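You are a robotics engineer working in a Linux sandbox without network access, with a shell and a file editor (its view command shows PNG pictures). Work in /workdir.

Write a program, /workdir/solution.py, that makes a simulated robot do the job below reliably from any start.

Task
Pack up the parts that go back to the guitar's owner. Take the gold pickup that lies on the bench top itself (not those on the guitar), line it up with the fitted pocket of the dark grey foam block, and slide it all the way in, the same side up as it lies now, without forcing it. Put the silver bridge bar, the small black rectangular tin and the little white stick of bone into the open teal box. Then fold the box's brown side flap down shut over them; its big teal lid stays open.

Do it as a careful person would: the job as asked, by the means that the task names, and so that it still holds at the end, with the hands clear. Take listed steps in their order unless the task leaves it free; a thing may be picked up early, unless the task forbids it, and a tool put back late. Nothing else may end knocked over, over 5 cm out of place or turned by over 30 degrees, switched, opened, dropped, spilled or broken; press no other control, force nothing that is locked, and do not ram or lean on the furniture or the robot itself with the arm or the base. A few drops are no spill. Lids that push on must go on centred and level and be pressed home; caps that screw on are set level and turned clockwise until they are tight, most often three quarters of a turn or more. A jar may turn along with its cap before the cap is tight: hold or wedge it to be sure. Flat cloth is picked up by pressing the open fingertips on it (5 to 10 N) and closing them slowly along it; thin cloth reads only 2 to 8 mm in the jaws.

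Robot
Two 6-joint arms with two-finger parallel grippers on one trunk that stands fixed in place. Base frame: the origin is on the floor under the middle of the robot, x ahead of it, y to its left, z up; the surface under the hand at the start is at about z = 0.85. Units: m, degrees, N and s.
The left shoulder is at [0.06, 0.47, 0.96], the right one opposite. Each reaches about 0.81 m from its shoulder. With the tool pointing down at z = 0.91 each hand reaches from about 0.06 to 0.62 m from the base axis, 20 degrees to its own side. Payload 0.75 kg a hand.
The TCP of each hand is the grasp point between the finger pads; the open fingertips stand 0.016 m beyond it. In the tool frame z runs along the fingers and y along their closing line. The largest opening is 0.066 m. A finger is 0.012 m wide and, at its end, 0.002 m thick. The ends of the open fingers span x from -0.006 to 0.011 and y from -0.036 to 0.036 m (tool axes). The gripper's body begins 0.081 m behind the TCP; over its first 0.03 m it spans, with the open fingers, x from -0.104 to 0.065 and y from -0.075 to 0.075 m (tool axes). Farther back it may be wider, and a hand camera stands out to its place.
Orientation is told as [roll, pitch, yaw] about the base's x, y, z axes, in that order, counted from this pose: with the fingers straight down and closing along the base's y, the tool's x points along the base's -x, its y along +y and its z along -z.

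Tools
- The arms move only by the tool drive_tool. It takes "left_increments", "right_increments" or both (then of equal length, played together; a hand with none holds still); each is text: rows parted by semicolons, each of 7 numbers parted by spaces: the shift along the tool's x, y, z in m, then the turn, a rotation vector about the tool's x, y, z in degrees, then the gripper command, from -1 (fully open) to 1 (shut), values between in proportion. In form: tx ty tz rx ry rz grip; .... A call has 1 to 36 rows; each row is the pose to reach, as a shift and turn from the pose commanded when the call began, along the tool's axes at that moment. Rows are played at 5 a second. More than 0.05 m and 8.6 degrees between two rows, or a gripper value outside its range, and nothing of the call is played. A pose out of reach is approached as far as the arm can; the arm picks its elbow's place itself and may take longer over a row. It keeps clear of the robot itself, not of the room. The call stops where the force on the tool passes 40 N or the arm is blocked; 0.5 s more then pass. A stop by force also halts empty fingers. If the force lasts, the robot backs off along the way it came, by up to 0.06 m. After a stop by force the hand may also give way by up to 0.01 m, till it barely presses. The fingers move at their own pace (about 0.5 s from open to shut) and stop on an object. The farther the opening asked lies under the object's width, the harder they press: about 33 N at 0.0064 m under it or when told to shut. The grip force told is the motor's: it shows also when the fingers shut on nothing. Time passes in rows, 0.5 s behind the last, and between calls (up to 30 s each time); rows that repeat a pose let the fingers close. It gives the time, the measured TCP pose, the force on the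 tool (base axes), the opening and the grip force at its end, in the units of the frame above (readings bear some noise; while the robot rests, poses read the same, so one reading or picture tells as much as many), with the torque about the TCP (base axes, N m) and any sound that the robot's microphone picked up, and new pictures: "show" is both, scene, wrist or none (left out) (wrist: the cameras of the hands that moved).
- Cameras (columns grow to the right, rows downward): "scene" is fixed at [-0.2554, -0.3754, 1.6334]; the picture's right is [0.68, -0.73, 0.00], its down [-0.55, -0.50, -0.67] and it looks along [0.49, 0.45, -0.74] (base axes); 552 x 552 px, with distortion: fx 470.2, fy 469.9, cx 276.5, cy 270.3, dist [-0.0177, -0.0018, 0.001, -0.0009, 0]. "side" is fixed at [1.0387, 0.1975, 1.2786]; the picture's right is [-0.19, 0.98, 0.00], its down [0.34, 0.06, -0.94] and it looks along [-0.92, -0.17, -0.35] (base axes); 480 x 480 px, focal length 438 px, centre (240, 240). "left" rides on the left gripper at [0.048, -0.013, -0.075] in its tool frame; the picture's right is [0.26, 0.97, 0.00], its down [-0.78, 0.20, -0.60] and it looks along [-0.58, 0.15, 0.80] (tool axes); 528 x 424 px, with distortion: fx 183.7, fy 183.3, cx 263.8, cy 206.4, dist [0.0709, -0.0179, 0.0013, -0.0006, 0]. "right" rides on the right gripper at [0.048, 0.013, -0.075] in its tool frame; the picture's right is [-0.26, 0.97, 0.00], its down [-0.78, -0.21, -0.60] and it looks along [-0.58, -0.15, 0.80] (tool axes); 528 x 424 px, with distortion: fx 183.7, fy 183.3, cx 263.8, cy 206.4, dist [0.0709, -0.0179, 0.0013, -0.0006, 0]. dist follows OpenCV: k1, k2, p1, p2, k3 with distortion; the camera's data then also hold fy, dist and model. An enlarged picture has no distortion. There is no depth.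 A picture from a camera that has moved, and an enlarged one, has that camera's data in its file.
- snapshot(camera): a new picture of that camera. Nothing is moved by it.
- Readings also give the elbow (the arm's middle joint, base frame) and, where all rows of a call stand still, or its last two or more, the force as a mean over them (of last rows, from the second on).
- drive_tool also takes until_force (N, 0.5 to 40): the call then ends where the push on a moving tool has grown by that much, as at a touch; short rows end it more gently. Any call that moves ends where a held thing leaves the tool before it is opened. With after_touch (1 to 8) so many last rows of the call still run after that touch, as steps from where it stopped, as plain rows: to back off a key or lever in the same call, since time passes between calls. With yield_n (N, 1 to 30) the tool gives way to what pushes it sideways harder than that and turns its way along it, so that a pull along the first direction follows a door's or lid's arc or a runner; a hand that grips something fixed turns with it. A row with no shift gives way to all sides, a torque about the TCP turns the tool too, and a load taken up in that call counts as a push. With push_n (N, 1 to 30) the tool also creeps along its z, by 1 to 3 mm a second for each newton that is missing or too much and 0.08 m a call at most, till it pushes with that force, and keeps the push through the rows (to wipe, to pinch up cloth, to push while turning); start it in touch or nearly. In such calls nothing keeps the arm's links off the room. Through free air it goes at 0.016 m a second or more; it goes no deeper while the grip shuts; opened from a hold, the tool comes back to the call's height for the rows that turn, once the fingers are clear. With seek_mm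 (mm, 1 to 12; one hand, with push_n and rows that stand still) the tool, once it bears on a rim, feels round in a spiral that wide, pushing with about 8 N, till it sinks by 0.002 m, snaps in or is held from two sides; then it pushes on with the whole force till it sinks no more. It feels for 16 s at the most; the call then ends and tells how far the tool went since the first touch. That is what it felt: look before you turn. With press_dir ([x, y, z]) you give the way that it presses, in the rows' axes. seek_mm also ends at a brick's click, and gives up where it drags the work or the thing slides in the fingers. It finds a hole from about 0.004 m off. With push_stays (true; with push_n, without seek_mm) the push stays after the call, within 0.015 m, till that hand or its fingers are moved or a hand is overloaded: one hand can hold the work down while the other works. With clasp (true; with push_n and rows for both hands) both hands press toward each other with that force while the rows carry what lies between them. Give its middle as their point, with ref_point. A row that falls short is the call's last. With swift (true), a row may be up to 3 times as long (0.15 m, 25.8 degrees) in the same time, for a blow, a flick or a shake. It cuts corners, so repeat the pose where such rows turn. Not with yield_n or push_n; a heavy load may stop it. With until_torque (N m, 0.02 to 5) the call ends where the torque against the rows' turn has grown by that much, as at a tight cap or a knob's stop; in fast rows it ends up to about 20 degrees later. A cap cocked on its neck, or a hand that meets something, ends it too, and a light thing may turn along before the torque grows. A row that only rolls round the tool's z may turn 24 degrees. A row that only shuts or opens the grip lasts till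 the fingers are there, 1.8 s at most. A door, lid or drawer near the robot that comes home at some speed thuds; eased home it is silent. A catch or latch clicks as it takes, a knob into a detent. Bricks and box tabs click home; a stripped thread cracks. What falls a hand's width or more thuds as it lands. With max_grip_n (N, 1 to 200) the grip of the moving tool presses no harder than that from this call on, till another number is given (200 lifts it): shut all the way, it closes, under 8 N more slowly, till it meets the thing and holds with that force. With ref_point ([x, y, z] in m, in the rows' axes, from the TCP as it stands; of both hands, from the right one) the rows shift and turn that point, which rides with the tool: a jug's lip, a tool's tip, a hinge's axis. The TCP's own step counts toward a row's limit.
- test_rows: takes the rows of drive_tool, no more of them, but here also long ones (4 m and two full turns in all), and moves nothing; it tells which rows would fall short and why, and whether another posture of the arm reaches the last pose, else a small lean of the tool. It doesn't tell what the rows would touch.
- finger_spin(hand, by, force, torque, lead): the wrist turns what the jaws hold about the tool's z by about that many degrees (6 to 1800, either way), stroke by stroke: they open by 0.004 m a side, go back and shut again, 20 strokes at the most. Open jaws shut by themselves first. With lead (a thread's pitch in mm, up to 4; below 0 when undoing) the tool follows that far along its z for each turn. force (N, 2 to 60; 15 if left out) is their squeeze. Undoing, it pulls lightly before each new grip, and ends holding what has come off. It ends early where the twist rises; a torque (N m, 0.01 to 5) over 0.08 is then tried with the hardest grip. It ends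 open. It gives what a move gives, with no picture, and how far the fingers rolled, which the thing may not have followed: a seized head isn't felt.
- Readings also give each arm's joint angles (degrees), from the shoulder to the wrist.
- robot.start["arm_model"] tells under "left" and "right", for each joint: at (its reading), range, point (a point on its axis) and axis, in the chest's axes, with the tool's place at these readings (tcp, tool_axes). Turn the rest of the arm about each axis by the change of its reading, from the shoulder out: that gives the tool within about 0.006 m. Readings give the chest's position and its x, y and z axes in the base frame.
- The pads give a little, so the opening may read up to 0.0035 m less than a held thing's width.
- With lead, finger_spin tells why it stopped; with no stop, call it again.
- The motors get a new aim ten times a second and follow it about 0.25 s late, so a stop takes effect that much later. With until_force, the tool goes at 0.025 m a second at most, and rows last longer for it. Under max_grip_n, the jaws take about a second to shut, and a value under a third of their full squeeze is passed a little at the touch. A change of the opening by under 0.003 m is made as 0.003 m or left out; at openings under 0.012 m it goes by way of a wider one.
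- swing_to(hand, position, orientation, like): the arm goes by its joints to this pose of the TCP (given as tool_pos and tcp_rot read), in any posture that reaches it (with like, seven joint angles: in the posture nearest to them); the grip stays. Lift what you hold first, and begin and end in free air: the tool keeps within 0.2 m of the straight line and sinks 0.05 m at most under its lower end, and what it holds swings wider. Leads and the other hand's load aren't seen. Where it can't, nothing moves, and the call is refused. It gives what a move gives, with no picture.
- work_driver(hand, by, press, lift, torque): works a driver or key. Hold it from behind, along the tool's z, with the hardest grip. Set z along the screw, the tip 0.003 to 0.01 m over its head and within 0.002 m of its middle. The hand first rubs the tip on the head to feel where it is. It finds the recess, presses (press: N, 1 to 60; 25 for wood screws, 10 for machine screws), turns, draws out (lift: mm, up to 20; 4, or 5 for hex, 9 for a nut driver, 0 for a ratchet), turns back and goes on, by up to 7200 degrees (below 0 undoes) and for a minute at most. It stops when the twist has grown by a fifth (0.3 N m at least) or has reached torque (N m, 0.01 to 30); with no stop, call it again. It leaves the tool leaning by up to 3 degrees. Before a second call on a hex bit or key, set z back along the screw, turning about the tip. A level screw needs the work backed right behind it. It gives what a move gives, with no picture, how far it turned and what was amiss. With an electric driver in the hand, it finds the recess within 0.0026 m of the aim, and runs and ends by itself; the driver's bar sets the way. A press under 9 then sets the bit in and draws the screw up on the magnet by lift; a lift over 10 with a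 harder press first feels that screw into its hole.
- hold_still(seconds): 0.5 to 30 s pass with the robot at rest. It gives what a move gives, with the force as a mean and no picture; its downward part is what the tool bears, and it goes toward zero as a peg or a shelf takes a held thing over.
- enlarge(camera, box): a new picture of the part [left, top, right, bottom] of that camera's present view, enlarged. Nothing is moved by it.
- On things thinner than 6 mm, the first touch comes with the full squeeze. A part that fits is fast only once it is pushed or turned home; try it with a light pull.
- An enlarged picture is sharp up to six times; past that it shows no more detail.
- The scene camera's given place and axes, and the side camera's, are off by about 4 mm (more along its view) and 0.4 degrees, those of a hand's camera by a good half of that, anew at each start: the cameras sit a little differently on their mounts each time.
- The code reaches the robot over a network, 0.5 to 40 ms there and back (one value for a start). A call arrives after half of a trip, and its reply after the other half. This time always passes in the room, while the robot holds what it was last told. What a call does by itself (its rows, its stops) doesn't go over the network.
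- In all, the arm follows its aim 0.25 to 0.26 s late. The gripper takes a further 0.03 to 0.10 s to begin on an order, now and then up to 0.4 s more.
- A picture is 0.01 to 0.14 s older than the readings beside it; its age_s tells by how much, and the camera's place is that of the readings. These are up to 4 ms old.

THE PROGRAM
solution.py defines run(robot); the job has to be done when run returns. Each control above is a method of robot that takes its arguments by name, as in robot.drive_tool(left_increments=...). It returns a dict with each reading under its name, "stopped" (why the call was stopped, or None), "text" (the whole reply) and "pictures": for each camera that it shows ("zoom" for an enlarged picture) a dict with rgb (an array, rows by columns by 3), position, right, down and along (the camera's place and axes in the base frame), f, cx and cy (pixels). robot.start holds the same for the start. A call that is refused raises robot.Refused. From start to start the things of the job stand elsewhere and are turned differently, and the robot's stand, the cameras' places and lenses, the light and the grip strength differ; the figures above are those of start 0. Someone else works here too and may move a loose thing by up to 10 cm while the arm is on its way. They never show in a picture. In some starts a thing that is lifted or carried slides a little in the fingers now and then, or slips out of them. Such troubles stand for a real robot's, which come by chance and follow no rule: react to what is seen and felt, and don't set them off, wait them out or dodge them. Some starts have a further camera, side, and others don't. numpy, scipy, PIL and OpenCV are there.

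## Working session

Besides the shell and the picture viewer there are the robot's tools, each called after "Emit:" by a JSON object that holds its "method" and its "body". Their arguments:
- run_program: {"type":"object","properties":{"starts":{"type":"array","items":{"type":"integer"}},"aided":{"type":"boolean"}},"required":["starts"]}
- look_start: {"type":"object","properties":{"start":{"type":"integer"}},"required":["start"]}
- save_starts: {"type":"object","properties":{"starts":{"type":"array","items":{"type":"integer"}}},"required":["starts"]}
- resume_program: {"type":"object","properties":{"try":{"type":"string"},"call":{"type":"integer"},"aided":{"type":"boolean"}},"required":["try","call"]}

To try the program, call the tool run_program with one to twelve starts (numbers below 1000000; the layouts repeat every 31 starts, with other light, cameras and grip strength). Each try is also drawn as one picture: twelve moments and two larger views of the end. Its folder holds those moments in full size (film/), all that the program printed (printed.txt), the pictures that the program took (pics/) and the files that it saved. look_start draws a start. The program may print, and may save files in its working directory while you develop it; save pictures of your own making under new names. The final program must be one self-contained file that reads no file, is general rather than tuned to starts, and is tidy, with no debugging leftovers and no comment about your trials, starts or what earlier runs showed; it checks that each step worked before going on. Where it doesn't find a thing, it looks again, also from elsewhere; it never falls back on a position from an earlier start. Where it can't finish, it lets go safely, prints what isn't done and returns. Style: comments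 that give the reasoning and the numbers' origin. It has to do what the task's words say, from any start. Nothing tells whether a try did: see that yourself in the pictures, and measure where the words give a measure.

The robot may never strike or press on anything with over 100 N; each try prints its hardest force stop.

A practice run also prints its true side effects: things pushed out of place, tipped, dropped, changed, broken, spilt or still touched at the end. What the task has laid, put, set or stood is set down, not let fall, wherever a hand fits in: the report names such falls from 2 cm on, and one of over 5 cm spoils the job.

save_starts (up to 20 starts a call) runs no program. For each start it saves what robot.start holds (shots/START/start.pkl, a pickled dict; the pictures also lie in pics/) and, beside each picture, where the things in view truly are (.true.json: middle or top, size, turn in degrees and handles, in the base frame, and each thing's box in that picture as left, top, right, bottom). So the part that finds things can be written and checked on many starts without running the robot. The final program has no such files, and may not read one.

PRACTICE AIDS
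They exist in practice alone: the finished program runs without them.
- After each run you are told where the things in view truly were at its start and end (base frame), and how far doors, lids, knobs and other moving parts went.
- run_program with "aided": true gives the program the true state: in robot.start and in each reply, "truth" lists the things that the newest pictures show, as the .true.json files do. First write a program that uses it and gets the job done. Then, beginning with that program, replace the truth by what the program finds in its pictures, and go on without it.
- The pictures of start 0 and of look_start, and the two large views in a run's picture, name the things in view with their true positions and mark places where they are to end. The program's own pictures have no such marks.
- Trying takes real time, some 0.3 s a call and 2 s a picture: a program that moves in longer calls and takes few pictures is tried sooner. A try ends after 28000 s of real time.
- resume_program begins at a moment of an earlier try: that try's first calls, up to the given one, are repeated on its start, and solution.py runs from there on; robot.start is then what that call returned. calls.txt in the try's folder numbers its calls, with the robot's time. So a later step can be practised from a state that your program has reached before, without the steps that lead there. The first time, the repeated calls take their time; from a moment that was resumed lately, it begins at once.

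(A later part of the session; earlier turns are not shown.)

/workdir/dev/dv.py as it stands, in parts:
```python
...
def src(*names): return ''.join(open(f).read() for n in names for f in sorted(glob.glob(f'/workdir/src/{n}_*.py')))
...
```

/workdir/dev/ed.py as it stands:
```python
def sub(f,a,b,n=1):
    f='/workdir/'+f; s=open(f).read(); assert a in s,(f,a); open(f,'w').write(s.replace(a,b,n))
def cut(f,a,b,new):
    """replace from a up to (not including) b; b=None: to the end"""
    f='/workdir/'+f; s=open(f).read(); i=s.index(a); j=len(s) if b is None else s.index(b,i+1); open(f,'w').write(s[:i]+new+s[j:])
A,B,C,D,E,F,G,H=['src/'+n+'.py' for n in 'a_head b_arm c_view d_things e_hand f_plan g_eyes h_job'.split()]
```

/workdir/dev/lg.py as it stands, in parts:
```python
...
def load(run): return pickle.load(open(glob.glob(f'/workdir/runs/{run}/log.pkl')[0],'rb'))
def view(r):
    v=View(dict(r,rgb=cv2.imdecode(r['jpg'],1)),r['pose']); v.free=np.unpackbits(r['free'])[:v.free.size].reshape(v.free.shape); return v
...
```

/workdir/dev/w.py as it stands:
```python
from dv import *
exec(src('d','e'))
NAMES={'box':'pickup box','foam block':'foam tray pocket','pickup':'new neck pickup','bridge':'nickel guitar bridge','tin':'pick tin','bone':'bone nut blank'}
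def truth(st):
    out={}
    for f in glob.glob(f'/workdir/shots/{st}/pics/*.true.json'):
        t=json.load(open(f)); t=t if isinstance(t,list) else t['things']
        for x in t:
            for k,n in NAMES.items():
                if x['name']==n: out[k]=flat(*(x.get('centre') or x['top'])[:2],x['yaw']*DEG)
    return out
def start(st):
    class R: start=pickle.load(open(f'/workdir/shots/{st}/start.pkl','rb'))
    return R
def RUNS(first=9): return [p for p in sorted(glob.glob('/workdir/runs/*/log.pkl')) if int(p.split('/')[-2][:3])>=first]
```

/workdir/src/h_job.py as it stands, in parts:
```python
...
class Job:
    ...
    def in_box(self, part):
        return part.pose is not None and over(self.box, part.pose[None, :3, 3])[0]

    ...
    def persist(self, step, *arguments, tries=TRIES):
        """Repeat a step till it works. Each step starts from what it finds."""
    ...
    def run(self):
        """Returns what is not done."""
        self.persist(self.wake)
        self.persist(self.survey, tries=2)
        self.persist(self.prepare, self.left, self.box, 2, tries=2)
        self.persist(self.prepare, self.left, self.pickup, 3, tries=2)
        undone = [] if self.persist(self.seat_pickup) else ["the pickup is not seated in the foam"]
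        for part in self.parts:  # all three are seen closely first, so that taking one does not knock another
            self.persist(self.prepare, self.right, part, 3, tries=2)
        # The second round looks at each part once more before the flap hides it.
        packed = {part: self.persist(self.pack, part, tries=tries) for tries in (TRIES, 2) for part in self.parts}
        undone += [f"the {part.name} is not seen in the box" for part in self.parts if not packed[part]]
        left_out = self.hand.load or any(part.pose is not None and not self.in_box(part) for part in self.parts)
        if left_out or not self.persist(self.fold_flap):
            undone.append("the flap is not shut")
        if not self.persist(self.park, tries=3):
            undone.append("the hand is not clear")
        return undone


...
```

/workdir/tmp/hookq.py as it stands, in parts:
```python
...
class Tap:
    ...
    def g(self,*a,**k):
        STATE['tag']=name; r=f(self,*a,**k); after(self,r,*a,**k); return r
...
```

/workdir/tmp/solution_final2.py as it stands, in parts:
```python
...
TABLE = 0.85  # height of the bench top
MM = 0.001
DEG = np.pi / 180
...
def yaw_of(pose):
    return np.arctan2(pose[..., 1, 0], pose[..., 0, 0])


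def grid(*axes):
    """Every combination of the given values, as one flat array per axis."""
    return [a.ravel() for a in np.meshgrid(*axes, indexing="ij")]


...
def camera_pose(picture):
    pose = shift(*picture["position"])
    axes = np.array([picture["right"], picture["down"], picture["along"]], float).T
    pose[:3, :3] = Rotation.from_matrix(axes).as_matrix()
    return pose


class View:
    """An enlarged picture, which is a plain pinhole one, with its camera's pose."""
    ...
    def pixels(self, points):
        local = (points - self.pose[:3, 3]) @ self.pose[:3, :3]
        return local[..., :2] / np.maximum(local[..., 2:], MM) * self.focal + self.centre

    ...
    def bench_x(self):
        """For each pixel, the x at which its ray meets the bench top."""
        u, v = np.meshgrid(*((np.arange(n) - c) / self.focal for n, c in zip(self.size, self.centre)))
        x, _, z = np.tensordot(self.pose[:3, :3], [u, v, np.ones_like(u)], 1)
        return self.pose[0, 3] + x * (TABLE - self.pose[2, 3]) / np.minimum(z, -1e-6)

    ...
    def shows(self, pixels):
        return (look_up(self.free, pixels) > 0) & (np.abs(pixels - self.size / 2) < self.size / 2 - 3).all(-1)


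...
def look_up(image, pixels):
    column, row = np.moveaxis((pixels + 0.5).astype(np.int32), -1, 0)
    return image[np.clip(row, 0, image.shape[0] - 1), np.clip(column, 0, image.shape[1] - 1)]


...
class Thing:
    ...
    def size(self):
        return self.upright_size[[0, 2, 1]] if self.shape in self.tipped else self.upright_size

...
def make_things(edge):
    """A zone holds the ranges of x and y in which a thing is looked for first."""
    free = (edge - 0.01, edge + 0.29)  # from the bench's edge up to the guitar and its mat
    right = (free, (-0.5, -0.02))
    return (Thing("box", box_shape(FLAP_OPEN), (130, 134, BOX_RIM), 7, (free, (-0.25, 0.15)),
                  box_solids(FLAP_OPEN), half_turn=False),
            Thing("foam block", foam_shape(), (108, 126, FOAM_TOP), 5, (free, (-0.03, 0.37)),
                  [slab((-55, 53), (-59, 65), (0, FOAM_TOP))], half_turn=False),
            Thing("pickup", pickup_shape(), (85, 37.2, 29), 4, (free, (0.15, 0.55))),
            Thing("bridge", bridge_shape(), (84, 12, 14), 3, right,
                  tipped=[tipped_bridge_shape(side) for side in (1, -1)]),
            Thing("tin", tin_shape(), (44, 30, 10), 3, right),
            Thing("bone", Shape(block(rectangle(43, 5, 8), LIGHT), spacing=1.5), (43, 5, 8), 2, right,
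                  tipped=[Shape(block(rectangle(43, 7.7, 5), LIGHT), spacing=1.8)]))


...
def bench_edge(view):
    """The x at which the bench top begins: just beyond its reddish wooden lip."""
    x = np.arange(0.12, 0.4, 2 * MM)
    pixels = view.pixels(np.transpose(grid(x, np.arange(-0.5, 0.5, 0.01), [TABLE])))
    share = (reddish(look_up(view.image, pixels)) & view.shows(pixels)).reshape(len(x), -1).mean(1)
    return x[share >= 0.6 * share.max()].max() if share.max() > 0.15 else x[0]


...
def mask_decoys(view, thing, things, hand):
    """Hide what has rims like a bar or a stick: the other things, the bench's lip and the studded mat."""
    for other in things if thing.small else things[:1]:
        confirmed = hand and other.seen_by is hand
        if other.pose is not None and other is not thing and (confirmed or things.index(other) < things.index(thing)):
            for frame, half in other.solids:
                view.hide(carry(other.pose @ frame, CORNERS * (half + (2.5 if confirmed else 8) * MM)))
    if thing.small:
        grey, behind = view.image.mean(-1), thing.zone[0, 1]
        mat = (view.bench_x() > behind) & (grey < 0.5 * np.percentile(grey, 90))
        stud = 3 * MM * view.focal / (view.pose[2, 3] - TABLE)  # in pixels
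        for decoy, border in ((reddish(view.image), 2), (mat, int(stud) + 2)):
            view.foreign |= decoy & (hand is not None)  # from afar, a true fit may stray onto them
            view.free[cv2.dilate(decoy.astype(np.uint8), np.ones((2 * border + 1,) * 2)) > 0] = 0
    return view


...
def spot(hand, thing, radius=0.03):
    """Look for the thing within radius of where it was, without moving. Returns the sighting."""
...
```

```bash
cd /workdir && grep -v "^ *$" runs/050_start3109/printed.txt | awk '/== prepare \[.bridge/{p=1} p' | cut -c1-170 | head -120
```

```text
== prepare ['bridge'] t 101.4 cpu 22
  [27] t113 r spot box 0.90 d[-19.8   3.7   2.3] err [-17.9   1.7   2.3] yaw -0.8
  calib [ 0.3  0.3  0.2 -3.7 -0.9 -1.7  0.   0. ] worst 0.4
  [28] t116 r spot box 0.76 d[ 1.1  1.  -1.5] err [10.4 -5.3 -1.5] yaw -0.3
  calib [ 0.4  0.4 -0.5 -3.5 -0.2 -0.7  0.4  0.1] worst 2.4
  [29] t122 r spot box 0.92 d[-3.8 -0.   1.9] err [ 4.1 -6.2  1.9] yaw -1.2
  calib [ 0.3 -0.3  0.8 -3.7 -0.6  0.7  0.1  0.1] worst 3.4
  [30] t124 r spot box 0.89 d[-0.6 -0.8  0.5] err [  5.9 -10.9   0.5] yaw -2.6
  calib [ 0.3 -0.3  0.8 -3.7 -0.6  0.8  0.2 -0. ] worst 3.5
  [31] t127 r spot bridge 1.00 d[  6.5 -23.6   1.3] err [  3.5 -10.5   1.3] yaw -2.0
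  calib [ 0.3 -0.3  0.8 -3.7 -0.6  0.8  0.2  0. ] worst 0.2
  [32] t131 r spot bridge 0.78 d[-0.3  1.5  0.6] err [ 3.6 -9.3  0.6] yaw -2.2
  calib [ 0.3 -0.2  0.6 -3.7 -0.7  0.8  0.1 -0.2] worst 1.0
  [33] t139 r spot bridge 0.92 d[-3.3  1.5 -0.1] err [ 1.7 -7.8 -0.1] yaw -1.9
  calib [ 0.3 -0.   0.2 -3.5 -0.6  1.  -0.1  0.2] worst 2.0
== prepare ['tin'] t 138.7 cpu 25
  [34] t143 r spot tin 1.00 d[  8.4 -21.2  -0.5] err [ 4.2 -8.3 -0.5] yaw -1.9
  calib [ 0.3 -0.   0.1 -3.5 -0.6  1.  -0.1  0.2] worst 0.1
   truth moved tin [69. 34.] yaw 2 [0.85, 0.859] 0
  [35] t147 r spot tin 0.81 d[54.6 32.6  0. ] err [-10.1  -9.8   0. ] yaw 86.4
  calib [ 0.1 -0.4  1.8 -6.  -0.7 -3.   4.4  2.3] worst 131.4
  calib [ 0.1 -0.   0.2 -3.5 -0.6  1.  -0.1  0.2] worst 0.2
   truth moved tin [11.  5.] yaw 1 [0.85, 0.859] 0
  [36] t152 r spot tin NONE
  [37] t152 r spot tin NONE
  [38] t156 r spot tin NONE
  [39] sweep right tin err [-127.    57.2    0. ] yaw -79.8
  [40] t165 r spot tin NONE
  [41] sweep scene tin err [-4.5 12.9  0. ] yaw 1.8
  [42] t172 r spot tin NONE
  [43] sweep side tin NONE
  [44] sweep right tin NONE
  [45] sweep right tin NONE
  [46] sweep right tin NONE
  [47] sweep right tin NONE
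  [48] sweep right tin NONE
  [49] sweep right tin NONE
  [50] sweep right tin err [-309.1   60.6    0. ] yaw 70.5
  [51] t203 r spot tin NONE
  [52] sweep right tin NONE
  [53] sweep right tin err [-309.4  -91.1    0. ] yaw 70.5
  [54] t214 r spot tin NONE
  [55] sweep right tin NONE
  [56] sweep right tin NONE
  [57] sweep right tin NONE
  [58] sweep right tin NONE
Trouble: the tin is not to be seen.
== prepare ['bone'] t 231.9 cpu 44
  [59] t235 r spot bone 0.96 d[  9.  -21.4  -0.6] err [ 4.  -9.4 -0.6] yaw -2.5
  calib [ 0.1 -0.   0.2 -3.5 -0.6  1.  -0.1  0.2] worst 0.0
  [60] t239 r spot bone 0.91 d[ 0.8  1.5 -2.3] err [ 4.6 -7.8 -2.3] yaw -2.3
  calib [ 0.1  0.   0.1 -3.5 -0.6  0.8 -0.1  0.1] worst 1.1
  [61] t244 r spot bone 1.00 d[-1.4  0.1 -0.3] err [ 3.5 -9.  -0.3] yaw -2.0
  calib [ 0.1 -0.1  0.2 -3.5 -0.6  1.  -0.1 -0. ] worst 1.8
== pack ['bridge'] t 244.2 cpu 45
  [62] t251 r spot bridge 0.65 d[ 1.6 -0.6  0.6] err [ 6.3 -6.5  0.6] yaw -2.7
  [63] t259 r spot bridge 0.88 d[-1.2  0.6 -0. ] err [ 5.2 -6.  -0. ] yaw -2.1
  [64] t261 r spot bridge 0.88 d[ 0.3 -0.1  0. ] err [ 5.4 -6.1  0. ] yaw -2.1
  touch miss [0.4 0.7 0.5] F [-7.3, -7.4, 3.4]
  grip 11.0
   truth moved bridge [ -8. 143.] yaw 312 [0.919, 0.953] 19
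  [65] t277 r spot box 0.79 d[2.  6.2 2.4] err [ 8.5 -3.8  2.4] yaw -2.5
  touch miss [-0.3  0.5  0.3] F [1.4, 3.4, 4.5]
   truth moved bridge [4. 5.] yaw -3 [0.853, 0.867] 0
  [66] t286 r spot bridge 0.74 d[4.5 2.9 0.4] err [ 7.9 -4.8  3.4] yaw -2.3
== pack ['tin'] t 286.4 cpu 51
  [67] sweep scene tin err [-3.9 12.5  0. ] yaw 0.1
  [68] t299 r spot tin NONE
  [69] sweep side tin NONE
  [70] sweep right tin err [-309.6  -97.6    0. ] yaw 70.5
  [71] t308 r spot tin NONE
  [72] sweep right tin NONE
  [73] sweep right tin NONE
  [74] sweep right tin NONE
  [75] sweep right tin NONE
  [76] sweep right tin err [-308.9   62.1    0. ] yaw 70.6
  [77] t331 r spot tin NONE
  [78] sweep right tin NONE
  [79] sweep right tin NONE
  [80] sweep right tin NONE
  [81] sweep right tin NONE
  [82] sweep right tin NONE
  [83] sweep right tin NONE
  [84] sweep right tin NONE
Trouble: the tin is not to be seen.
  [85] sweep scene tin err [-3.9 12.5  0. ] yaw 0.1
  [86] t369 r spot tin NONE
  [87] sweep side tin NONE
  [88] sweep right tin err [-309.1  -85.3    0. ] yaw 70.4
  [89] t378 r spot tin NONE
  [90] sweep right tin NONE
  [91] sweep right tin NONE
  [92] sweep right tin NONE
  [93] sweep right tin NONE
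  [94] sweep right tin err [-308.9   66.3    0. ] yaw 70.6
  [95] t400 r spot tin NONE
  [96] sweep right tin NONE
  [97] sweep right tin NONE
  [98] sweep right tin NONE
  [99] sweep right tin NONE
  [100] sweep right tin NONE
  [101] sweep right tin NONE
  [102] sweep right tin NONE
Trouble: the tin is not to be seen.
  [103] sweep scene tin err [-3.9 12.5  0. ] yaw 0.1
  [104] t438 r spot tin NONE
  [105] sweep side tin NONE
  [106] sweep right tin err [-309.7  -94.2    0. ] yaw 70.5
  [107] t447 r spot tin NONE
  [108] sweep right tin NONE
  [109] sweep right tin NONE
  [110] sweep right tin NONE
  [111] sweep right tin NONE
  [112] sweep right tin err [-309.1   66.1    0. ] yaw 70.7
  [113] t470 r spot tin NONE
  [114] sweep right tin NONE
  [115] sweep right tin NONE
  [116] sweep right tin NONE
  [117] sweep right tin NONE
  [118] sweep right tin NONE
```

View /workdir/runs/050_start3109/film.png

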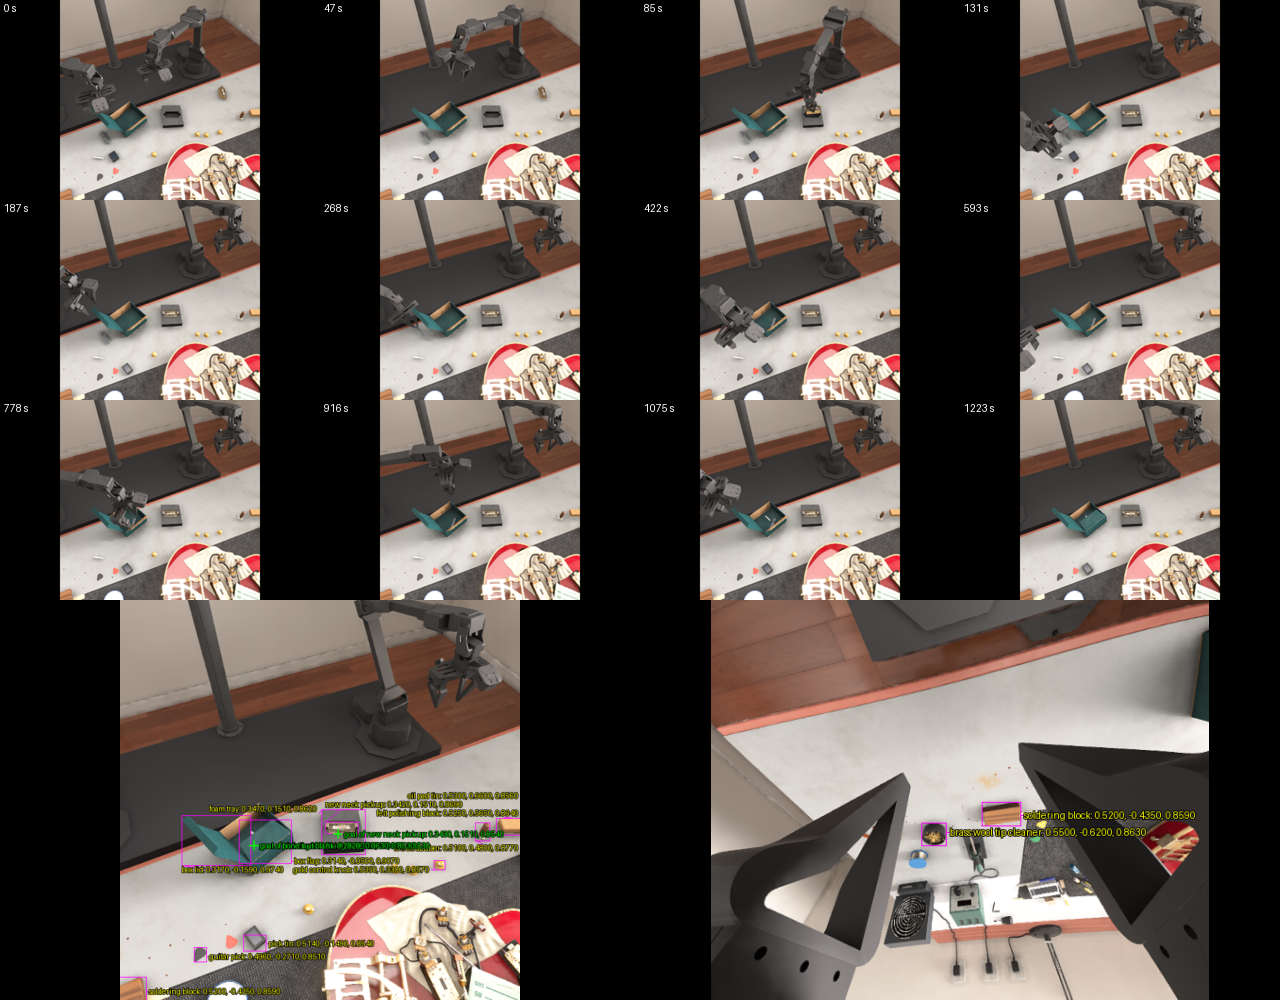

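```bash
cd /workdir && cat dev/lg.py; OMP_NUM_THREADS=1 python3 dev/lg.py 3 420 050_start3109 35 36 38 39 41 42 ; cat src/c_view.py
```

```text
from w import *
def load(run): return pickle.load(open(glob.glob(f'/workdir/runs/{run}/log.pkl')[0],'rb'))
def view(r):
    v=View(dict(r,rgb=cv2.imdecode(r['jpg'],1)),r['pose']); v.free=np.unpackbits(r['free'])[:v.free.size].reshape(v.free.shape); return v
TH={t.name:t for t in make_things(.22)}
def show(r,text=''):
    v=view(r); im=np.clip(v.image[:,:,::-1]*np.where(v.free[...,None],1,.7)+np.where(v.free[...,None],0,[40,0,40]),0,255).astype(np.uint8)
    fits=[(n,p,(0,255,0)) for n,p,s in r['fits']] or ([(r['tag'][5:] or 'box',r['guess'],(0,0,255))] if 'guess' in r else [])
    for n,p,c in fits:
        for q in v.pixels(carry(p,TH[n].shape.edges(v,p)[0][::2])): cv2.circle(im,tuple(int(np.clip(a,-999,999)*16) for a in q),16,c,-1,cv2.LINE_AA,4)
    cv2.putText(im,f"{text} {r['cam']} {r['tag']} {[round(float(f[2]),2) for f in r['fits']]}",(3,20),0,.6,(255,255,0),2); return im
if __name__=='__main__':
    ims=[]
    for a in sys.argv[3:]:
        if '_' in a: L=load(a)
        else:
            for i in (range(int(a.split('-')[0]),int(a.split('-')[1])+1) if '-' in a else [int(a)]): ims.append(show(L[i],str(i)))
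    tile(ims,int(sys.argv[1]),int(sys.argv[2]),'/workdir/tmp/a.png')


# ----------------------------------------------------------------------------
# Pictures, and fitting the edges of a known shape to them
# ----------------------------------------------------------------------------

def camera_pose(picture):
    pose = shift(*picture["position"])
    axes = np.array([picture["right"], picture["down"], picture["along"]], float).T
    pose[:3, :3] = Rotation.from_matrix(axes).as_matrix()
    return pose


class View:
    """An enlarged picture, which is a plain pinhole one, with its camera's pose."""

    def __init__(self, picture, pose):
        self.image = cv2.GaussianBlur(picture["rgb"].astype(np.float32), (0, 0), 0.8)
        self.size = np.array(self.image.shape[1::-1])
        self.focal, self.centre = picture["f"], np.array([picture["cx"], picture["cy"]])
        self.pose = pose
        self.free = np.ones(self.image.shape[:2], np.uint8)  # 0 where something is in the way
        self.foreign = np.zeros(self.image.shape[:2], bool)  # where the thing looked for cannot be

    def pixels(self, points):
        local = (points - self.pose[:3, 3]) @ self.pose[:3, :3]
        return local[..., :2] / np.maximum(local[..., 2:], MM) * self.focal + self.centre

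    def scale(self, point):
        """Pixels per metre at that point."""
        return self.focal / max((point - self.pose[:3, 3]) @ self.pose[:3, 2], 0.02)

    def bench_x(self):
        """For each pixel, the x at which its ray meets the bench top."""
        u, v = np.meshgrid(*((np.arange(n) - c) / self.focal for n, c in zip(self.size, self.centre)))
        x, _, z = np.tensordot(self.pose[:3, :3], [u, v, np.ones_like(u)], 1)
        return self.pose[0, 3] + x * (TABLE - self.pose[2, 3]) / np.minimum(z, -1e-6)

    def hide(self, points):
        """Mark the points' convex hull as in the way, as far as it lies 10 mm or more before the lens."""
        depth = (points - self.pose[:3, 3]) @ self.pose[:3, 2] - 10 * MM
        front, back = grid(np.flatnonzero(depth > 0), np.flatnonzero(depth <= 0))
        share = depth[front] / (depth[front] - depth[back])
        points = np.vstack([points[depth > 0], points[front] + share[:, None] * (points[back] - points[front])])
        if len(points):
            cv2.fillConvexPoly(self.free, cv2.convexHull(self.pixels(points).astype(np.int32)), 0)

    def shows(self, pixels):
        return (look_up(self.free, pixels) > 0) & (np.abs(pixels - self.size / 2) < self.size / 2 - 3).all(-1)


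class Camera:
    def __init__(self, robot, name):
        self.robot, self.name = robot, name
        picture = robot.start["pictures"][name]
        self.plain = View(picture, camera_pose(picture))

    def zoom(self, points):
        """An enlarged picture that just holds the points, as far as they are in sight."""
        size = self.plain.size
        pixels = np.clip(self.plain.pixels(points), 0, size)
        low, high = pixels.min(0), pixels.max(0)
        extent = size * np.clip(((high - low) / size).max(), 1 / 6, 0.9)  # sharp up to six times
        corner = np.clip((low + high - extent) / 2, 0, size - extent)
        reply = self.robot.enlarge(camera=self.name, box=[int(v) for v in (*corner, *corner + extent)])
        return View(reply["pictures"]["zoom"], self.plain.pose)


def look_up(image, pixels):
    column, row = np.moveaxis((pixels + 0.5).astype(np.int32), -1, 0)
    return image[np.clip(row, 0, image.shape[0] - 1), np.clip(column, 0, image.shape[1] - 1)]


# A paint says how the logarithms of red, green and blue rise on stepping onto a face,
# in either of two ways. Steps of logarithms do not change with exposure or colour
# cast. The weights make a clear edge come to about 1.
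BRIGHTER, REDDER, GREENER = np.array([(1, 1, 1), (5, 0, -5), (-4, 4, 0)])
PAINTS = np.array([(1.3 * BRIGHTER, -1.3 * BRIGHTER),
                   (-0.6 * BRIGHTER, 0.3 * BRIGHTER),  # the floor behind it may be darker still
                   (2 * BRIGHTER, 2 * BRIGHTER),
                   (REDDER, BRIGHTER),  # the card's inside may be lit to white
                   (REDDER, GREENER),  # gold is greener than the bench's wooden edge
                   (GREENER, GREENER),
                   (-0.6 * BRIGHTER, -GREENER),  # black is no darker than teal, but less green
                   (0.5 * BRIGHTER, -0.5 * BRIGHTER)], np.float32)  # a mirror may be either
ANY, DARK, LIGHT, BROWN, GOLD, TEAL, BLACK, SILVER = range(8)


class Shape:
    """A thing as painted flat faces (given in mm), sampled along their edges.

    An edge counts only where another paint or the background lies beyond it, which
    keeps the many inner edges of the small parts out. Blanks only hide other faces.
    """

    def __init__(self, faces, blanks=(), spacing=1.2):
        self.tolerance = 0.4 * spacing * MM
        samples, triangles = [], []
        for index, (corners, paint) in enumerate([*faces, *blanks]):
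            corners = np.array(corners, float)
            triangles += [(*corners[0], *b, *c, index, paint) for b, c in zip(corners[1:], corners[2:])]
            for a, b in zip(corners, np.roll(corners, -1, 0)) if index < len(faces) else ():
                length = np.linalg.norm(b - a)
                along, inward = (b - a) / length, corners.mean(0) - a
                inward -= along * (inward @ along)
                samples += [(*point, *along, *inward / np.linalg.norm(inward), index, paint)
                            for point in np.linspace(a, b, 2 * round(length / spacing) + 1)[1::2]]
        samples, triangles = np.array(samples), np.array(triangles)
        self.points, self.along, self.inward = samples[:, :3] * MM, samples[:, 3:6], samples[:, 6:9]
        self.face, self.paint = samples[:, 9:].T.astype(int)
        self.triangles = triangles[:, :9].reshape(-1, 3, 3) * MM
        self.owners = np.vstack([triangles[:, 9:], [-1, -1]])  # face and paint; last: background

    def first_hit(self, eye, points):
        """Face and paint that each ray from eye meets first (Moeller-Trumbore)."""
        a, b, c = np.moveaxis(self.triangles, 1, 0)
        rays, across = points - eye, np.cross(eye - a, b - a)
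        det = rays @ np.cross(c - a, b - a).T + 1e-30
        u, v = rays @ np.cross(c - a, eye - a).T / det, rays @ across.T / det
        far = ((c - a) * across).sum(-1) / det
        far = np.where((u >= 0) & (v >= 0) & (u + v <= 1) & (far > 0), far, np.inf)
        return self.owners[np.c_[far, np.full(len(far), 1e9)].argmin(1)].T

    def edges(self, view, pose):
        """The edge points that count in this view, their paints, and the way onto their face."""
        eye = (inverse(pose) @ view.pose)[:3, 3]
        across = np.cross(self.along, self.points - eye)
        across /= np.linalg.norm(across, axis=1, keepdims=True) + 1e-12
        across *= np.where((across * self.inward).sum(1, keepdims=True) < 0, -1, 1)
        own = self.first_hit(eye, self.points + 0.5 * MM * self.inward)[0] == self.face
        counts = own & (self.first_hit(eye, self.points - self.tolerance * across)[1] != self.paint)
        return self.points[counts], self.paint[counts], self.along[counts], across[counts]


def find_edges(view, shape, pose, reach):
    """Search across each edge of the shape, reach metres each way, for the picture's edge.

    Gives the shape's points, the edge normals and edge pixels, and how clear each edge is.
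    """
    edges = shape.edges(view, pose)
    shown = view.shows(view.pixels(carry(pose, edges[0])))
    points, paint, along, across = (part[shown] for part in edges)
    if not len(points):
        return points, np.zeros((0, 2)), np.zeros((0, 2)), np.zeros(0)
    at, along, across = (view.pixels(carry(pose, points + 0.1 * MM * d)) for d in (0, along, across))
    along = (along - at) / (np.linalg.norm(along - at, axis=1, keepdims=True) + 1e-9)
    normal = along[:, ::-1] * [1, -1]
    normal *= np.where(((across - at) * normal).sum(1, keepdims=True) < 0, -1, 1)
    span = int(np.clip(np.ceil(reach * view.scale(pose[:3, 3])), 2, 60))
    wide = max(4, span // 2)  # half pixels; a far search looks for broad steps, not for print
    steps = np.arange(-2 * span - wide, 2 * span + wide + 1) / 2
    line = at[:, None] + normal[:, None] * steps[:, None]
    profile = np.mean([cv2.remap(view.image, (line + side * along[:, None]).astype(np.float32), None,
                                 cv2.INTER_LINEAR, borderMode=cv2.BORDER_REPLICATE)
                       for side in (-2, 0, 2)], 0)

    def step(values, half):
        return np.roll(values, -half, 1)[:, wide:-wide] - np.roll(values, half, 1)[:, wide:-wide]

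    slope = np.sqrt((step(profile, 1) ** 2).mean(-1))  # grey levels a pixel
    levels = np.log(profile + 10) @ PAINTS[paint].swapaxes(1, 2)
    rise = np.minimum(step(levels, 4), step(levels, wide)).max(-1)
    clear = np.minimum(slope, 25) * np.where(np.isin(paint, (ANY, SILVER))[:, None], 1, np.clip(rise / 0.3, 0, 1))
    # Silver's spots are far clearer than its outline and must not draw it inward.
    clear[paint == SILVER] = np.minimum(clear[paint == SILVER], 6) * np.exp(-0.3 * steps[wide:-wide] / span)
    # Gold has inner edges close to its outline: take the first change of hue from outside.
    hue = profile[..., :1] - profile[..., 1:]
    change = np.minimum(np.maximum.accumulate(np.abs(hue - hue[:, :1]).max(-1), 1), 30)
    slope[paint == GOLD] = clear[paint == GOLD] = 1.5 * step(change, 1)[paint == GOLD]
    steps, rows = steps[wide:-wide], np.arange(len(points))
    best = (clear * np.exp(-(steps / span) ** 2)).argmax(1).clip(1, len(steps) - 2)
    weight = np.clip((clear[rows, best] - 1.5) / 3, 0, 1)
    for _ in range(4):  # the leaning toward near edges has shifted the peak: climb back
        best = (best - 1 + np.argmax([slope[rows, best + k] for k in (-1, 0, 1)], 0)).clip(1, len(steps) - 2)
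    left, peak, right = (slope[rows, best + k] for k in (-1, 0, 1))
    between = np.clip(0.25 * (right - left) / (np.abs(2 * peak - left - right) + 1e-6), -0.25, 0.25)
    return points, normal, at + normal * (steps[best] + between)[:, None], weight


class Sighting:
    """A shape fitted to a view, starting from a guess that is trusted to within doubt.

    doubt: standard deviations of three shifts and three turns in the shape's own axes.
    Leaves pose, its covariance, and support: the share of edge points that were found.
    """

    def __init__(self, view, shape, guess, doubt, reach, least=0.2):
        self.view, self.shape, self.guess, self.pose = view, shape, guess, guess
        prior = np.diag(1 / np.square(doubt))
        for span in np.geomspace(reach, 0.6 * MM, 7):
            points, normal, found, weight = find_edges(view, shape, self.pose, span)
            scale = view.scale(self.pose[:3, 3])
            noise = max(0.5, 0.2 * span * scale)
            for _ in range(4):  # Gauss-Newton steps with Cauchy weights
                to_camera = inverse(view.pose) @ self.pose
                x, y, z = carry(to_camera, points).T
                miss = ((found - view.pixels(carry(self.pose, points))) * normal).sum(1)
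                pull = np.c_[normal, -(normal[:, 0] * x + normal[:, 1] * y) / z]
                pull = pull * (view.focal / z)[:, None] @ to_camera[:3, :3]
                jacobian = np.c_[pull, np.cross(points, pull)]
                # Neighbouring points share their errors: about five count as one.
                weighted = jacobian.T * weight / (noise ** 2 + miss ** 2) / 5
                self.covariance = inverse(weighted @ jacobian + prior)
                self.pose = self.pose @ nudge(self.covariance @ (
                    weighted @ miss - prior @ as_step(inverse(guess) @ self.pose)))
        self.points = points
        self.found = (np.abs(miss) < max(1.0, shape.tolerance * scale)) & (weight > 0.3)
        # Hidden edges count neither for nor against a fit, but the middle of its top must not look foreign.
        ridge = shape.points * (0.9, 0.3, 0) + (0, 0, shape.points[:, 2].max())
        fitting = 1 - look_up(view.foreign, view.pixels(carry(self.pose, ridge))).mean()
        self.support = fitting * self.found.sum() / max(len(points), least * len(shape.points))


def best_of(sightings):
    return max(sightings, key=lambda sighting: sighting.support)


def likely_poses(view, shape, cells, yaws, grain, count):
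    """Try the shape lying level on every cell at every yaw; return the best few poses and scores.

    Each edge is probed a grain inside and a grain outside for the step of its paint.
    """
    cells = cells[view.shows(view.pixels(cells))]
    if not len(cells):
        return []
    blur = 0.3 * grain * view.scale(cells.mean(0))
    smooth = np.log(cv2.GaussianBlur(view.image, (0, 0), blur) + 10)
    levels = (smooth @ PAINTS.swapaxes(1, 2)[:, None]).transpose(3, 1, 2, 0)
    # The silver bar is best told by its dark spots: contrast in every direction at once.
    spots = cv2.cornerMinEigenVal(smooth.mean(-1), int(3 * blur) * 2 + 1)
    levels[..., SILVER] += np.minimum(12 * blur * np.sqrt(np.abs(spots)), 1)
    levels = levels.reshape(2, -1)
    projection = (np.array([[view.focal, 0, view.centre[0]], [0, view.focal, view.centre[1]], [0, 0, 1]])
                  @ view.pose[:3, :3].T).T
    scores = np.zeros((len(cells), len(yaws)))
    patches = (cells[:, :2] // 0.12) @ [100, 1]  # within a patch the same edges show
    for patch in np.unique(patches):
        near = patches == patch
        origins = ((cells[near] - view.pose[:3, 3]) @ projection).T.astype(np.float32)[..., None]
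        for k, yaw in enumerate(yaws):
            edges = shape.edges(view, shift(*cells[near].mean(0)) @ turn("z", yaw))
            points, paint, _, across = (part[::len(part) // 40 + 1] for part in edges)
            rise, shown = 0, True
            for side in (1, -1):
                probes = carry(turn("z", yaw), points + side * grain * across) @ projection
                u, v, w = origins + probes.T.astype(np.float32)[:, None]
                u, v = (u / w + 0.5).astype(np.int32), (v / w + 0.5).astype(np.int32)
                index = v * view.size[0] + u
                shown &= (u >= 0) & (u < view.size[0]) & (v >= 0) & (v < view.size[1])
                shown &= view.free.take(index, mode="clip") > 0
                rise += side * levels.take(index * len(PAINTS) + paint, axis=1, mode="clip")
            rise = rise.max(0).clip(-0.5, 1)
            scores[near, k] = (rise * shown).sum(1) / np.maximum(shown.sum(1), 0.7 * len(points))
    poses = []
    for _ in range(count):
        cell, k = np.unravel_index(scores.argmax(), scores.shape)
        poses.append((shift(*cells[cell]) @ turn("z", yaws[k]), scores[cell, k]))
        distance = np.linalg.norm(cells - cells[cell], axis=1)
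        scores[np.ix_(distance < 4 * grain, np.cos(yaws - yaws[k]) > 0.9)] = -1
        scores[distance < 15 * grain] *= 0.93  # so that one patch of clutter does not take up all the tries
    return poses
```

View /workdir/tmp/a.png

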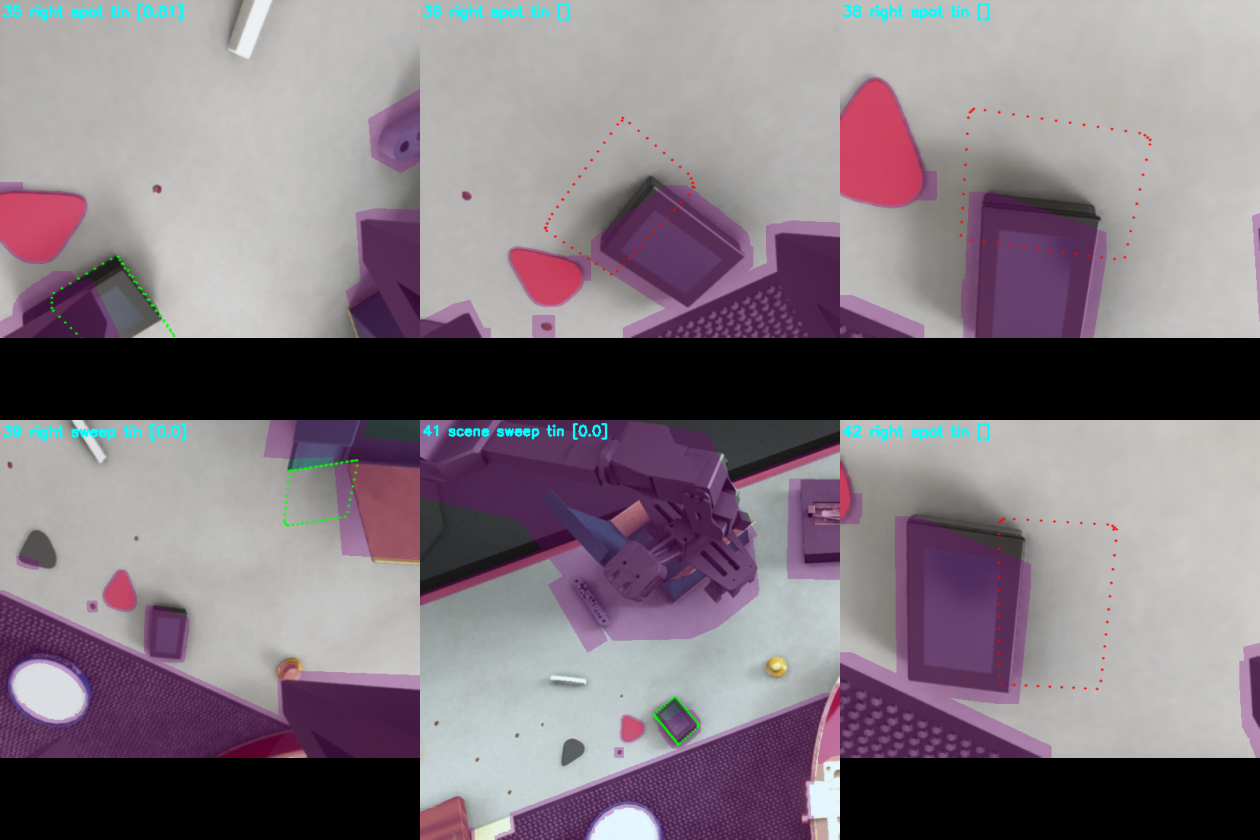

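```bash
cd /workdir && cat > dev/mat2.py <<'E'
from w import *
exec(src('f','g'))
for st in range(31):
    R=start(st); T=truth(st); p=R.start['pictures']['scene']; v=View(p,camera_pose(p)); e=bench_edge(v)
    x=np.arange(e+.25,e+.4,.002); ys=np.r_[np.arange(-.4,-.15,.005)]
    px=v.pixels(np.transpose(grid(x,ys,[TABLE]))); g=look_up(v.image,px).mean(-1).reshape(len(x),-1); s=v.shows(px).reshape(len(x),-1)
    d=((g<0.5*np.percentile(g[:10],70))&s).sum(1)/np.maximum(s.sum(1),1)
    m=x[np.argmax(d>0.4)]
    knob=[t for f in glob.glob(f'/workdir/shots/{st}/pics/*scene*.true.json') for t in (lambda t:t if isinstance(t,list) else t['things'])(json.load(open(f))) if 'knob' in t['name']]
    kx=min((k.get('centre') or k['top'])[0] for k in knob) if knob else np.nan
    print(st,'edge %.3f mat %.3f diff %.0f knob %.3f'%(e,m,(m-e)/MM,kx),{k[:4]:round((t[0,3]-e)/MM) for k,t in T.items()})
E
cd dev && OMP_NUM_THREADS=1 python3 mat2.py; cd /workdir; grep -h -A1 "truth moved" runs/0[2-5]*/printed.txt | grep -E "truth moved .* \[0.85, " | awk '{print}' | sed 's/[][]/ /g' | awk '{n=$3; i=4; if($3=="foam"){i=5}; d=sqrt($i*$i+$(i+1)*$(i+1)); if(d>25 && d<110) print n}' | sort | uniq -c
```

```text
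0 edge 0.224 mat 0.554 diff 330 knob 0.498 {'pick': 29, 'foam': 160, 'brid': 28, 'box': 65, 'tin': 151, 'bone': 186}
1 edge 0.228 mat 0.552 diff 324 knob 0.498 {'pick': 70, 'foam': 110, 'brid': 34, 'box': 163, 'tin': 174, 'bone': 114}
2 edge 0.280 mat 0.602 diff 322 knob 0.548 {'pick': 33, 'foam': 68, 'brid': 54, 'box': 61, 'tin': 209, 'bone': 65}
3 edge 0.226 mat 0.548 diff 322 knob 0.498 {'pick': 30, 'foam': 40, 'brid': 76, 'box': 191, 'tin': 214, 'bone': 166}
4 edge 0.222 mat 0.540 diff 318 knob 0.498 {'pick': 26, 'foam': 66, 'brid': 65, 'box': 148, 'tin': 187, 'bone': 175}
5 edge 0.224 mat 0.552 diff 328 knob 0.498 {'pick': 174, 'foam': 84, 'brid': 114, 'box': 95, 'tin': 164, 'bone': 196}
6 edge 0.266 mat 0.594 diff 328 knob 0.548 {'pick': 177, 'foam': 127, 'brid': 42, 'box': 177, 'tin': 194, 'bone': 251}
7 edge 0.268 mat 0.594 diff 326 knob 0.548 {'pick': 137, 'foam': 142, 'brid': 155, 'box': 145, 'tin': 172, 'bone': 238}
8 edge 0.270 mat 0.592 diff 322 knob 0.548 {'pick': 17, 'foam': 56, 'brid': 153, 'tin': 228, 'bone': 197, 'box': 101}
9 edge 0.224 mat 0.544 diff 320 knob 0.498 {'pick': 108, 'foam': 127, 'brid': 96, 'box': 58, 'tin': 210, 'bone': 187}
10 edge 0.224 mat 0.544 diff 320 knob 0.498 {'pick': 150, 'foam': 95, 'brid': 69, 'box': 147, 'tin': 142, 'bone': 241}
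11 edge 0.268 mat 0.590 diff 322 knob 0.548 {'pick': 150, 'foam': 57, 'brid': 105, 'box': 136, 'tin': 195, 'bone': 202}
12 edge 0.218 mat 0.544 diff 326 knob 0.498 {'pick': 48, 'foam': 144, 'brid': 55, 'box': 156, 'tin': 185, 'bone': 233}
13 edge 0.276 mat 0.600 diff 324 knob 0.548 {'pick': 154, 'foam': 147, 'brid': 171, 'box': 50, 'tin': 192, 'bone': 173}
14 edge 0.274 mat 0.598 diff 324 knob 0.548 {'pick': 184, 'foam': 166, 'brid': 95, 'box': 74, 'tin': 207, 'bone': 159}
15 edge 0.240 mat 0.566 diff 326 knob 0.498 {'pick': 58, 'foam': 144, 'brid': 104, 'box': 71, 'tin': 187, 'bone': 149}
16 edge 0.224 mat 0.546 diff 322 knob 0.498 {'pick': 73, 'foam': 72, 'brid': 74, 'box': 160, 'tin': 192, 'bone': 238}
17 edge 0.270 mat 0.592 diff 322 knob 0.548 {'pick': 185, 'foam': 157, 'brid': 142, 'box': 197, 'tin': 211, 'bone': 145}
18 edge 0.214 mat 0.540 diff 326 knob 0.498 {'pick': 215, 'foam': 120, 'brid': 46, 'box': 171, 'tin': 232, 'bone': 195}
19 edge 0.214 mat 0.540 diff 326 knob 0.498 {'pick': 198, 'foam': 188, 'brid': 60, 'box': 107, 'tin': 205, 'bone': 144}
20 edge 0.208 mat 0.538 diff 330 knob 0.498 {'pick': 202, 'foam': 93, 'brid': 81, 'box': 182, 'tin': 240, 'bone': 184}
21 edge 0.266 mat 0.590 diff 324 knob 0.548 {'pick': 53, 'foam': 103, 'brid': 89, 'box': 201, 'tin': 183, 'bone': 126}
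22 edge 0.268 mat 0.590 diff 322 knob 0.548 {'pick': 80, 'foam': 69, 'brid': 9, 'box': 138, 'tin': 205, 'bone': 94}
23 edge 0.220 mat 0.544 diff 324 knob 0.498 {'pick': 29, 'foam': 114, 'brid': 116, 'box': 131, 'tin': 213, 'bone': 160}
24 edge 0.226 mat 0.554 diff 328 knob 0.498 {'pick': 35, 'foam': 52, 'brid': 123, 'box': 123, 'tin': 207, 'bone': 43}
25 edge 0.224 mat 0.550 diff 326 knob 0.498 {'pick': 50, 'foam': 153, 'brid': 35, 'box': 99, 'tin': 151, 'bone': 48}
26 edge 0.220 mat 0.542 diff 322 knob 0.498 {'pick': 188, 'foam': 54, 'brid': 75, 'box': 101, 'tin': 188, 'bone': 85}
27 edge 0.214 mat 0.544 diff 330 knob 0.498 {'pick': 36, 'foam': 132, 'brid': 54, 'box': 97, 'tin': 222, 'bone': 178}
28 edge 0.260 mat 0.584 diff 324 knob 0.548 {'pick': 210, 'foam': 135, 'brid': 23, 'box': 162, 'tin': 208, 'bone': 242}
29 edge 0.228 mat 0.556 diff 328 knob 0.498 {'pick': 16, 'foam': 85, 'brid': 8, 'box': 123, 'tin': 165, 'bone': 50}
30 edge 0.220 mat 0.542 diff 322 knob nan {'pick': 159, 'foam': 93, 'brid': 88, 'box': 121, 'tin': 183, 'bone': 139}
      3 bone
      6 bridge
      1 pickup
      8 tin
```

```bash
cd /workdir && cat > dev/mat3.py <<'E'
from lg import *
allv=[]
for p in RUNS(30):
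    L=pickle.load(open(p,'rb')); e=L[0].get('edge')
    if e is None: continue
    out=[]
    for r in L:
        if r['cam']!='right' or not r['tag'].startswith(('spot','sweep')): continue
        # cheap test: does the picture reach the mat?
        v=View(dict(r,rgb=cv2.imdecode(r['jpg'],1)),r['pose']) if True else None
        x=v.bench_x()-e
        if (np.abs(x-.36)<.01).sum()<1500 or (np.abs(x-.29)<.01).sum()<1500: continue
        g=v.image.mean(-1); dark=g<.5*np.percentile(g,90); b=np.clip((x-.28)/.002,0,45).astype(int)
        s=np.bincount(b.ravel(),dark.ravel(),46)/(np.bincount(b.ravel(),minlength=46)+1)
        lo,hi=np.median(s[1:6]),np.median(s[36:44])
        if hi-lo<.4: continue
        out.append((round(280+2*(1+np.argmax(s[1:]>(lo+hi)/2))),bool(r.get('calibrated'))))
        if len(out)>=3: break
    allv+=out
    if out: print(p.split('/')[-2],out,flush=True)
a=np.array([v for v,c in allv if c]); print(len(a),np.percentile(a,[0,2,10,50,90,98,100]))
E
cd dev && OMP_NUM_THREADS=1 timeout 560 python3 mat3.py | tail -45
```

```text
033_start108 [(344, False), (344, True), (330, True)]
033_start124 [(312, False), (320, False)]
033_start125 [(336, True), (338, True), (340, True)]
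033_start126 [(346, False), (344, True)]
033_start127 [(320, False)]
033_start128 [(310, False), (338, True), (344, True)]
033_start129 [(326, False), (340, True)]
033_start130 [(338, False), (336, False)]
033_start131 [(330, False), (330, False), (332, True)]
033_start132 [(304, False)]
039_start134 [(328, False), (322, False), (304, False)]
039_start135 [(348, False), (346, True), (350, True)]
039_start136 [(314, False), (350, False), (338, True)]
039_start137 [(334, False), (344, True)]
039_start138 [(342, False), (342, True)]
039_start139 [(312, False), (332, True), (328, True)]
039_start140 [(336, False), (318, False), (314, False)]
039_start141 [(322, True)]
039_start142 [(310, False)]
039_start143 [(326, False)]
039_start144 [(332, False), (350, False), (348, False)]
043_start146 [(310, True), (290, True), (332, True)]
044_start110 [(330, False), (312, True), (320, True)]
044_start113 [(326, False), (342, False), (338, False)]
044_start122 [(320, True), (320, True), (320, True)]
044_start125 [(336, True), (330, True), (338, True)]
044_start146 [(320, True), (308, True), (326, True)]
044_start27 [(328, False), (326, True), (338, True)]
045_start146 [(352, True), (298, True), (324, True)]
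047_start161 [(342, False), (338, False), (344, True)]
047_start164 [(322, True)]
047_start167 [(338, False), (330, True)]
050_start3109 [(338, True), (338, True), (340, True)]
050_start3124 [(334, False), (328, True)]
050_start3140 [(352, True), (328, True)]
050_start3155 [(332, False), (322, True), (324, True)]
050_start3171 [(322, True)]
49 [290.  297.7 318.4 332.  344.  352.  352. ]
```

```bash
cd /workdir && cd dev && python3 - <<'E'
from ed import *
sub(G,"""        grey, behind = view.image.mean(-1), thing.zone[0, 1]
        mat =""","""        # The mat begins 30 to 60 mm behind the zone, and a dark part may lie right up to it. A strip
        # of it half as wide as the thing can safely be left in sight.
        grey, behind = view.image.mean(-1), thing.zone[0, 1] + 0.02 + thing.size[1] / 2
        mat =""")
sub(D,"""  # from the bench's edge up to the guitar and its mat""","""  # from the bench's edge to just short of the guitar and its mat""")
sub(H,"""        left_out = self.hand.load or any(part.pose is not None and not self.in_box(part) for part in self.parts)
        if left_out or not self.persist(self.fold_flap):
""","""        # A part that was carried off and is now nowhere to be seen most likely lies under another in the box.
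        inside = [self.in_box(part) or (part.handled and part.pose is None) for part in self.parts]
        if self.hand.load or not all(inside) or not self.persist(self.fold_flap):
""")
E
cd /workdir && awk 'length>118' src/*.py; cat dev/negrun.py dev/short.py dev/fool.py; cat > dev/m5.py <<'E'
from lg import *
exec(src('f','g'))
L=load('050_start3109'); e=L[0]['edge']; print(e)
class Hd: calibrated=True
for i in (36,37,38,42,68,86,104):
    r=L[i]; v=View(dict(r,rgb=cv2.imdecode(r['jpg'],1)),r['pose'])
    things=make_things(e); t=things[4]; t.pose=r['guess']
    h=Hd(); h.things=things; h.look=lambda p,v=v:v
    f=spot(h,t,r['radius']); print(i,f and round(f.support,2),f and (f.pose-r['truth']['tin'])[:3,3]/MM, f and round((yaw_of(f.pose)-yaw_of(r['truth']['tin']))/DEG))
E
cd dev && OMP_NUM_THREADS=1 python3 m5.py
```

```text
# ---- look-alike test
HIDE=set()
_md=mask_decoys
def mask_decoys(view,thing,things,hand):
    view=_md(view,thing,things,hand)
    if thing.name in HIDE and thing.name in TRUTH:
        T=TRUTH[thing.name].copy(); T[:2,3]+=STATE.get('off',0)*(hand is not None)
        view.hide(carry(T@shift(z=.005),CORNERS*(thing.size/2+(.014,.014,.004))))
    return view
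def run(robot):
    job=Job(Tap(robot)); STATE['edge']=job.box.zone[0,0]+.01
    try:
        job.persist(job.wake); job.persist(job.survey); job.persist(job.prepare,job.right,job.box,4,tries=2)
        STATE['off']=(job.box.pose-TRUTH['box'])[:2,3]
        for part in job.parts:
            HIDE.add(part.name); keep=part.pose; part.pose=None
            try: f=job.locate(part); print('NEG ACCEPTED',part.name,len(LOG)-1,f.support,err(part.name,f.pose))
            except Trouble as t: print('NEG fine',t)
            HIDE.clear(); part.pose,part.seen_by=TRUTH[part.name],None
            job.persist(job.prepare,job.right,part,3,tries=2)
    except Exception: traceback.print_exc(file=__import__('sys').stdout)
    finally: dump(); print((' '*70+'\n')*36)


TRIES=5
Job.persist=lambda self,step,*a,tries=5:persist(self,step,*a,tries=min(tries,7 if step.__name__=='pack' and a[0].name=='tin' else 3))


# ---- test of the safety net: switch the other fixes off
_md=mask_decoys
def mask_decoys(view,thing,things,hand):
    view=_md(view,thing,things,hand); view.foreign[:]=False
    if hand is None and thing.name=='bridge': view.hide(carry(TRUTH['bridge'],CORNERS*.05))
    return view
_sv=Job.survey
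def survey(self):
    _sv(self); self.parts[0].pose=flat(.545,-.43,-90*DEG)
Job.survey=survey
0.21600000000000008
36 0.69 [  5.6 -11.6  -1.5] -3
37 0.7 [  5.7 -11.8  -1.6] -3
38 0.84 [  6.7 -11.4  -1.6] -3
42 0.71 [  6.8 -11.3  -1.8] -3
68 0.72 [  6.2 -11.   -1.7] 177
86 0.73 [  5.6 -11.1  -1.4] 177
104 0.72 [  6.5 -11.1  -1.2] 177
```

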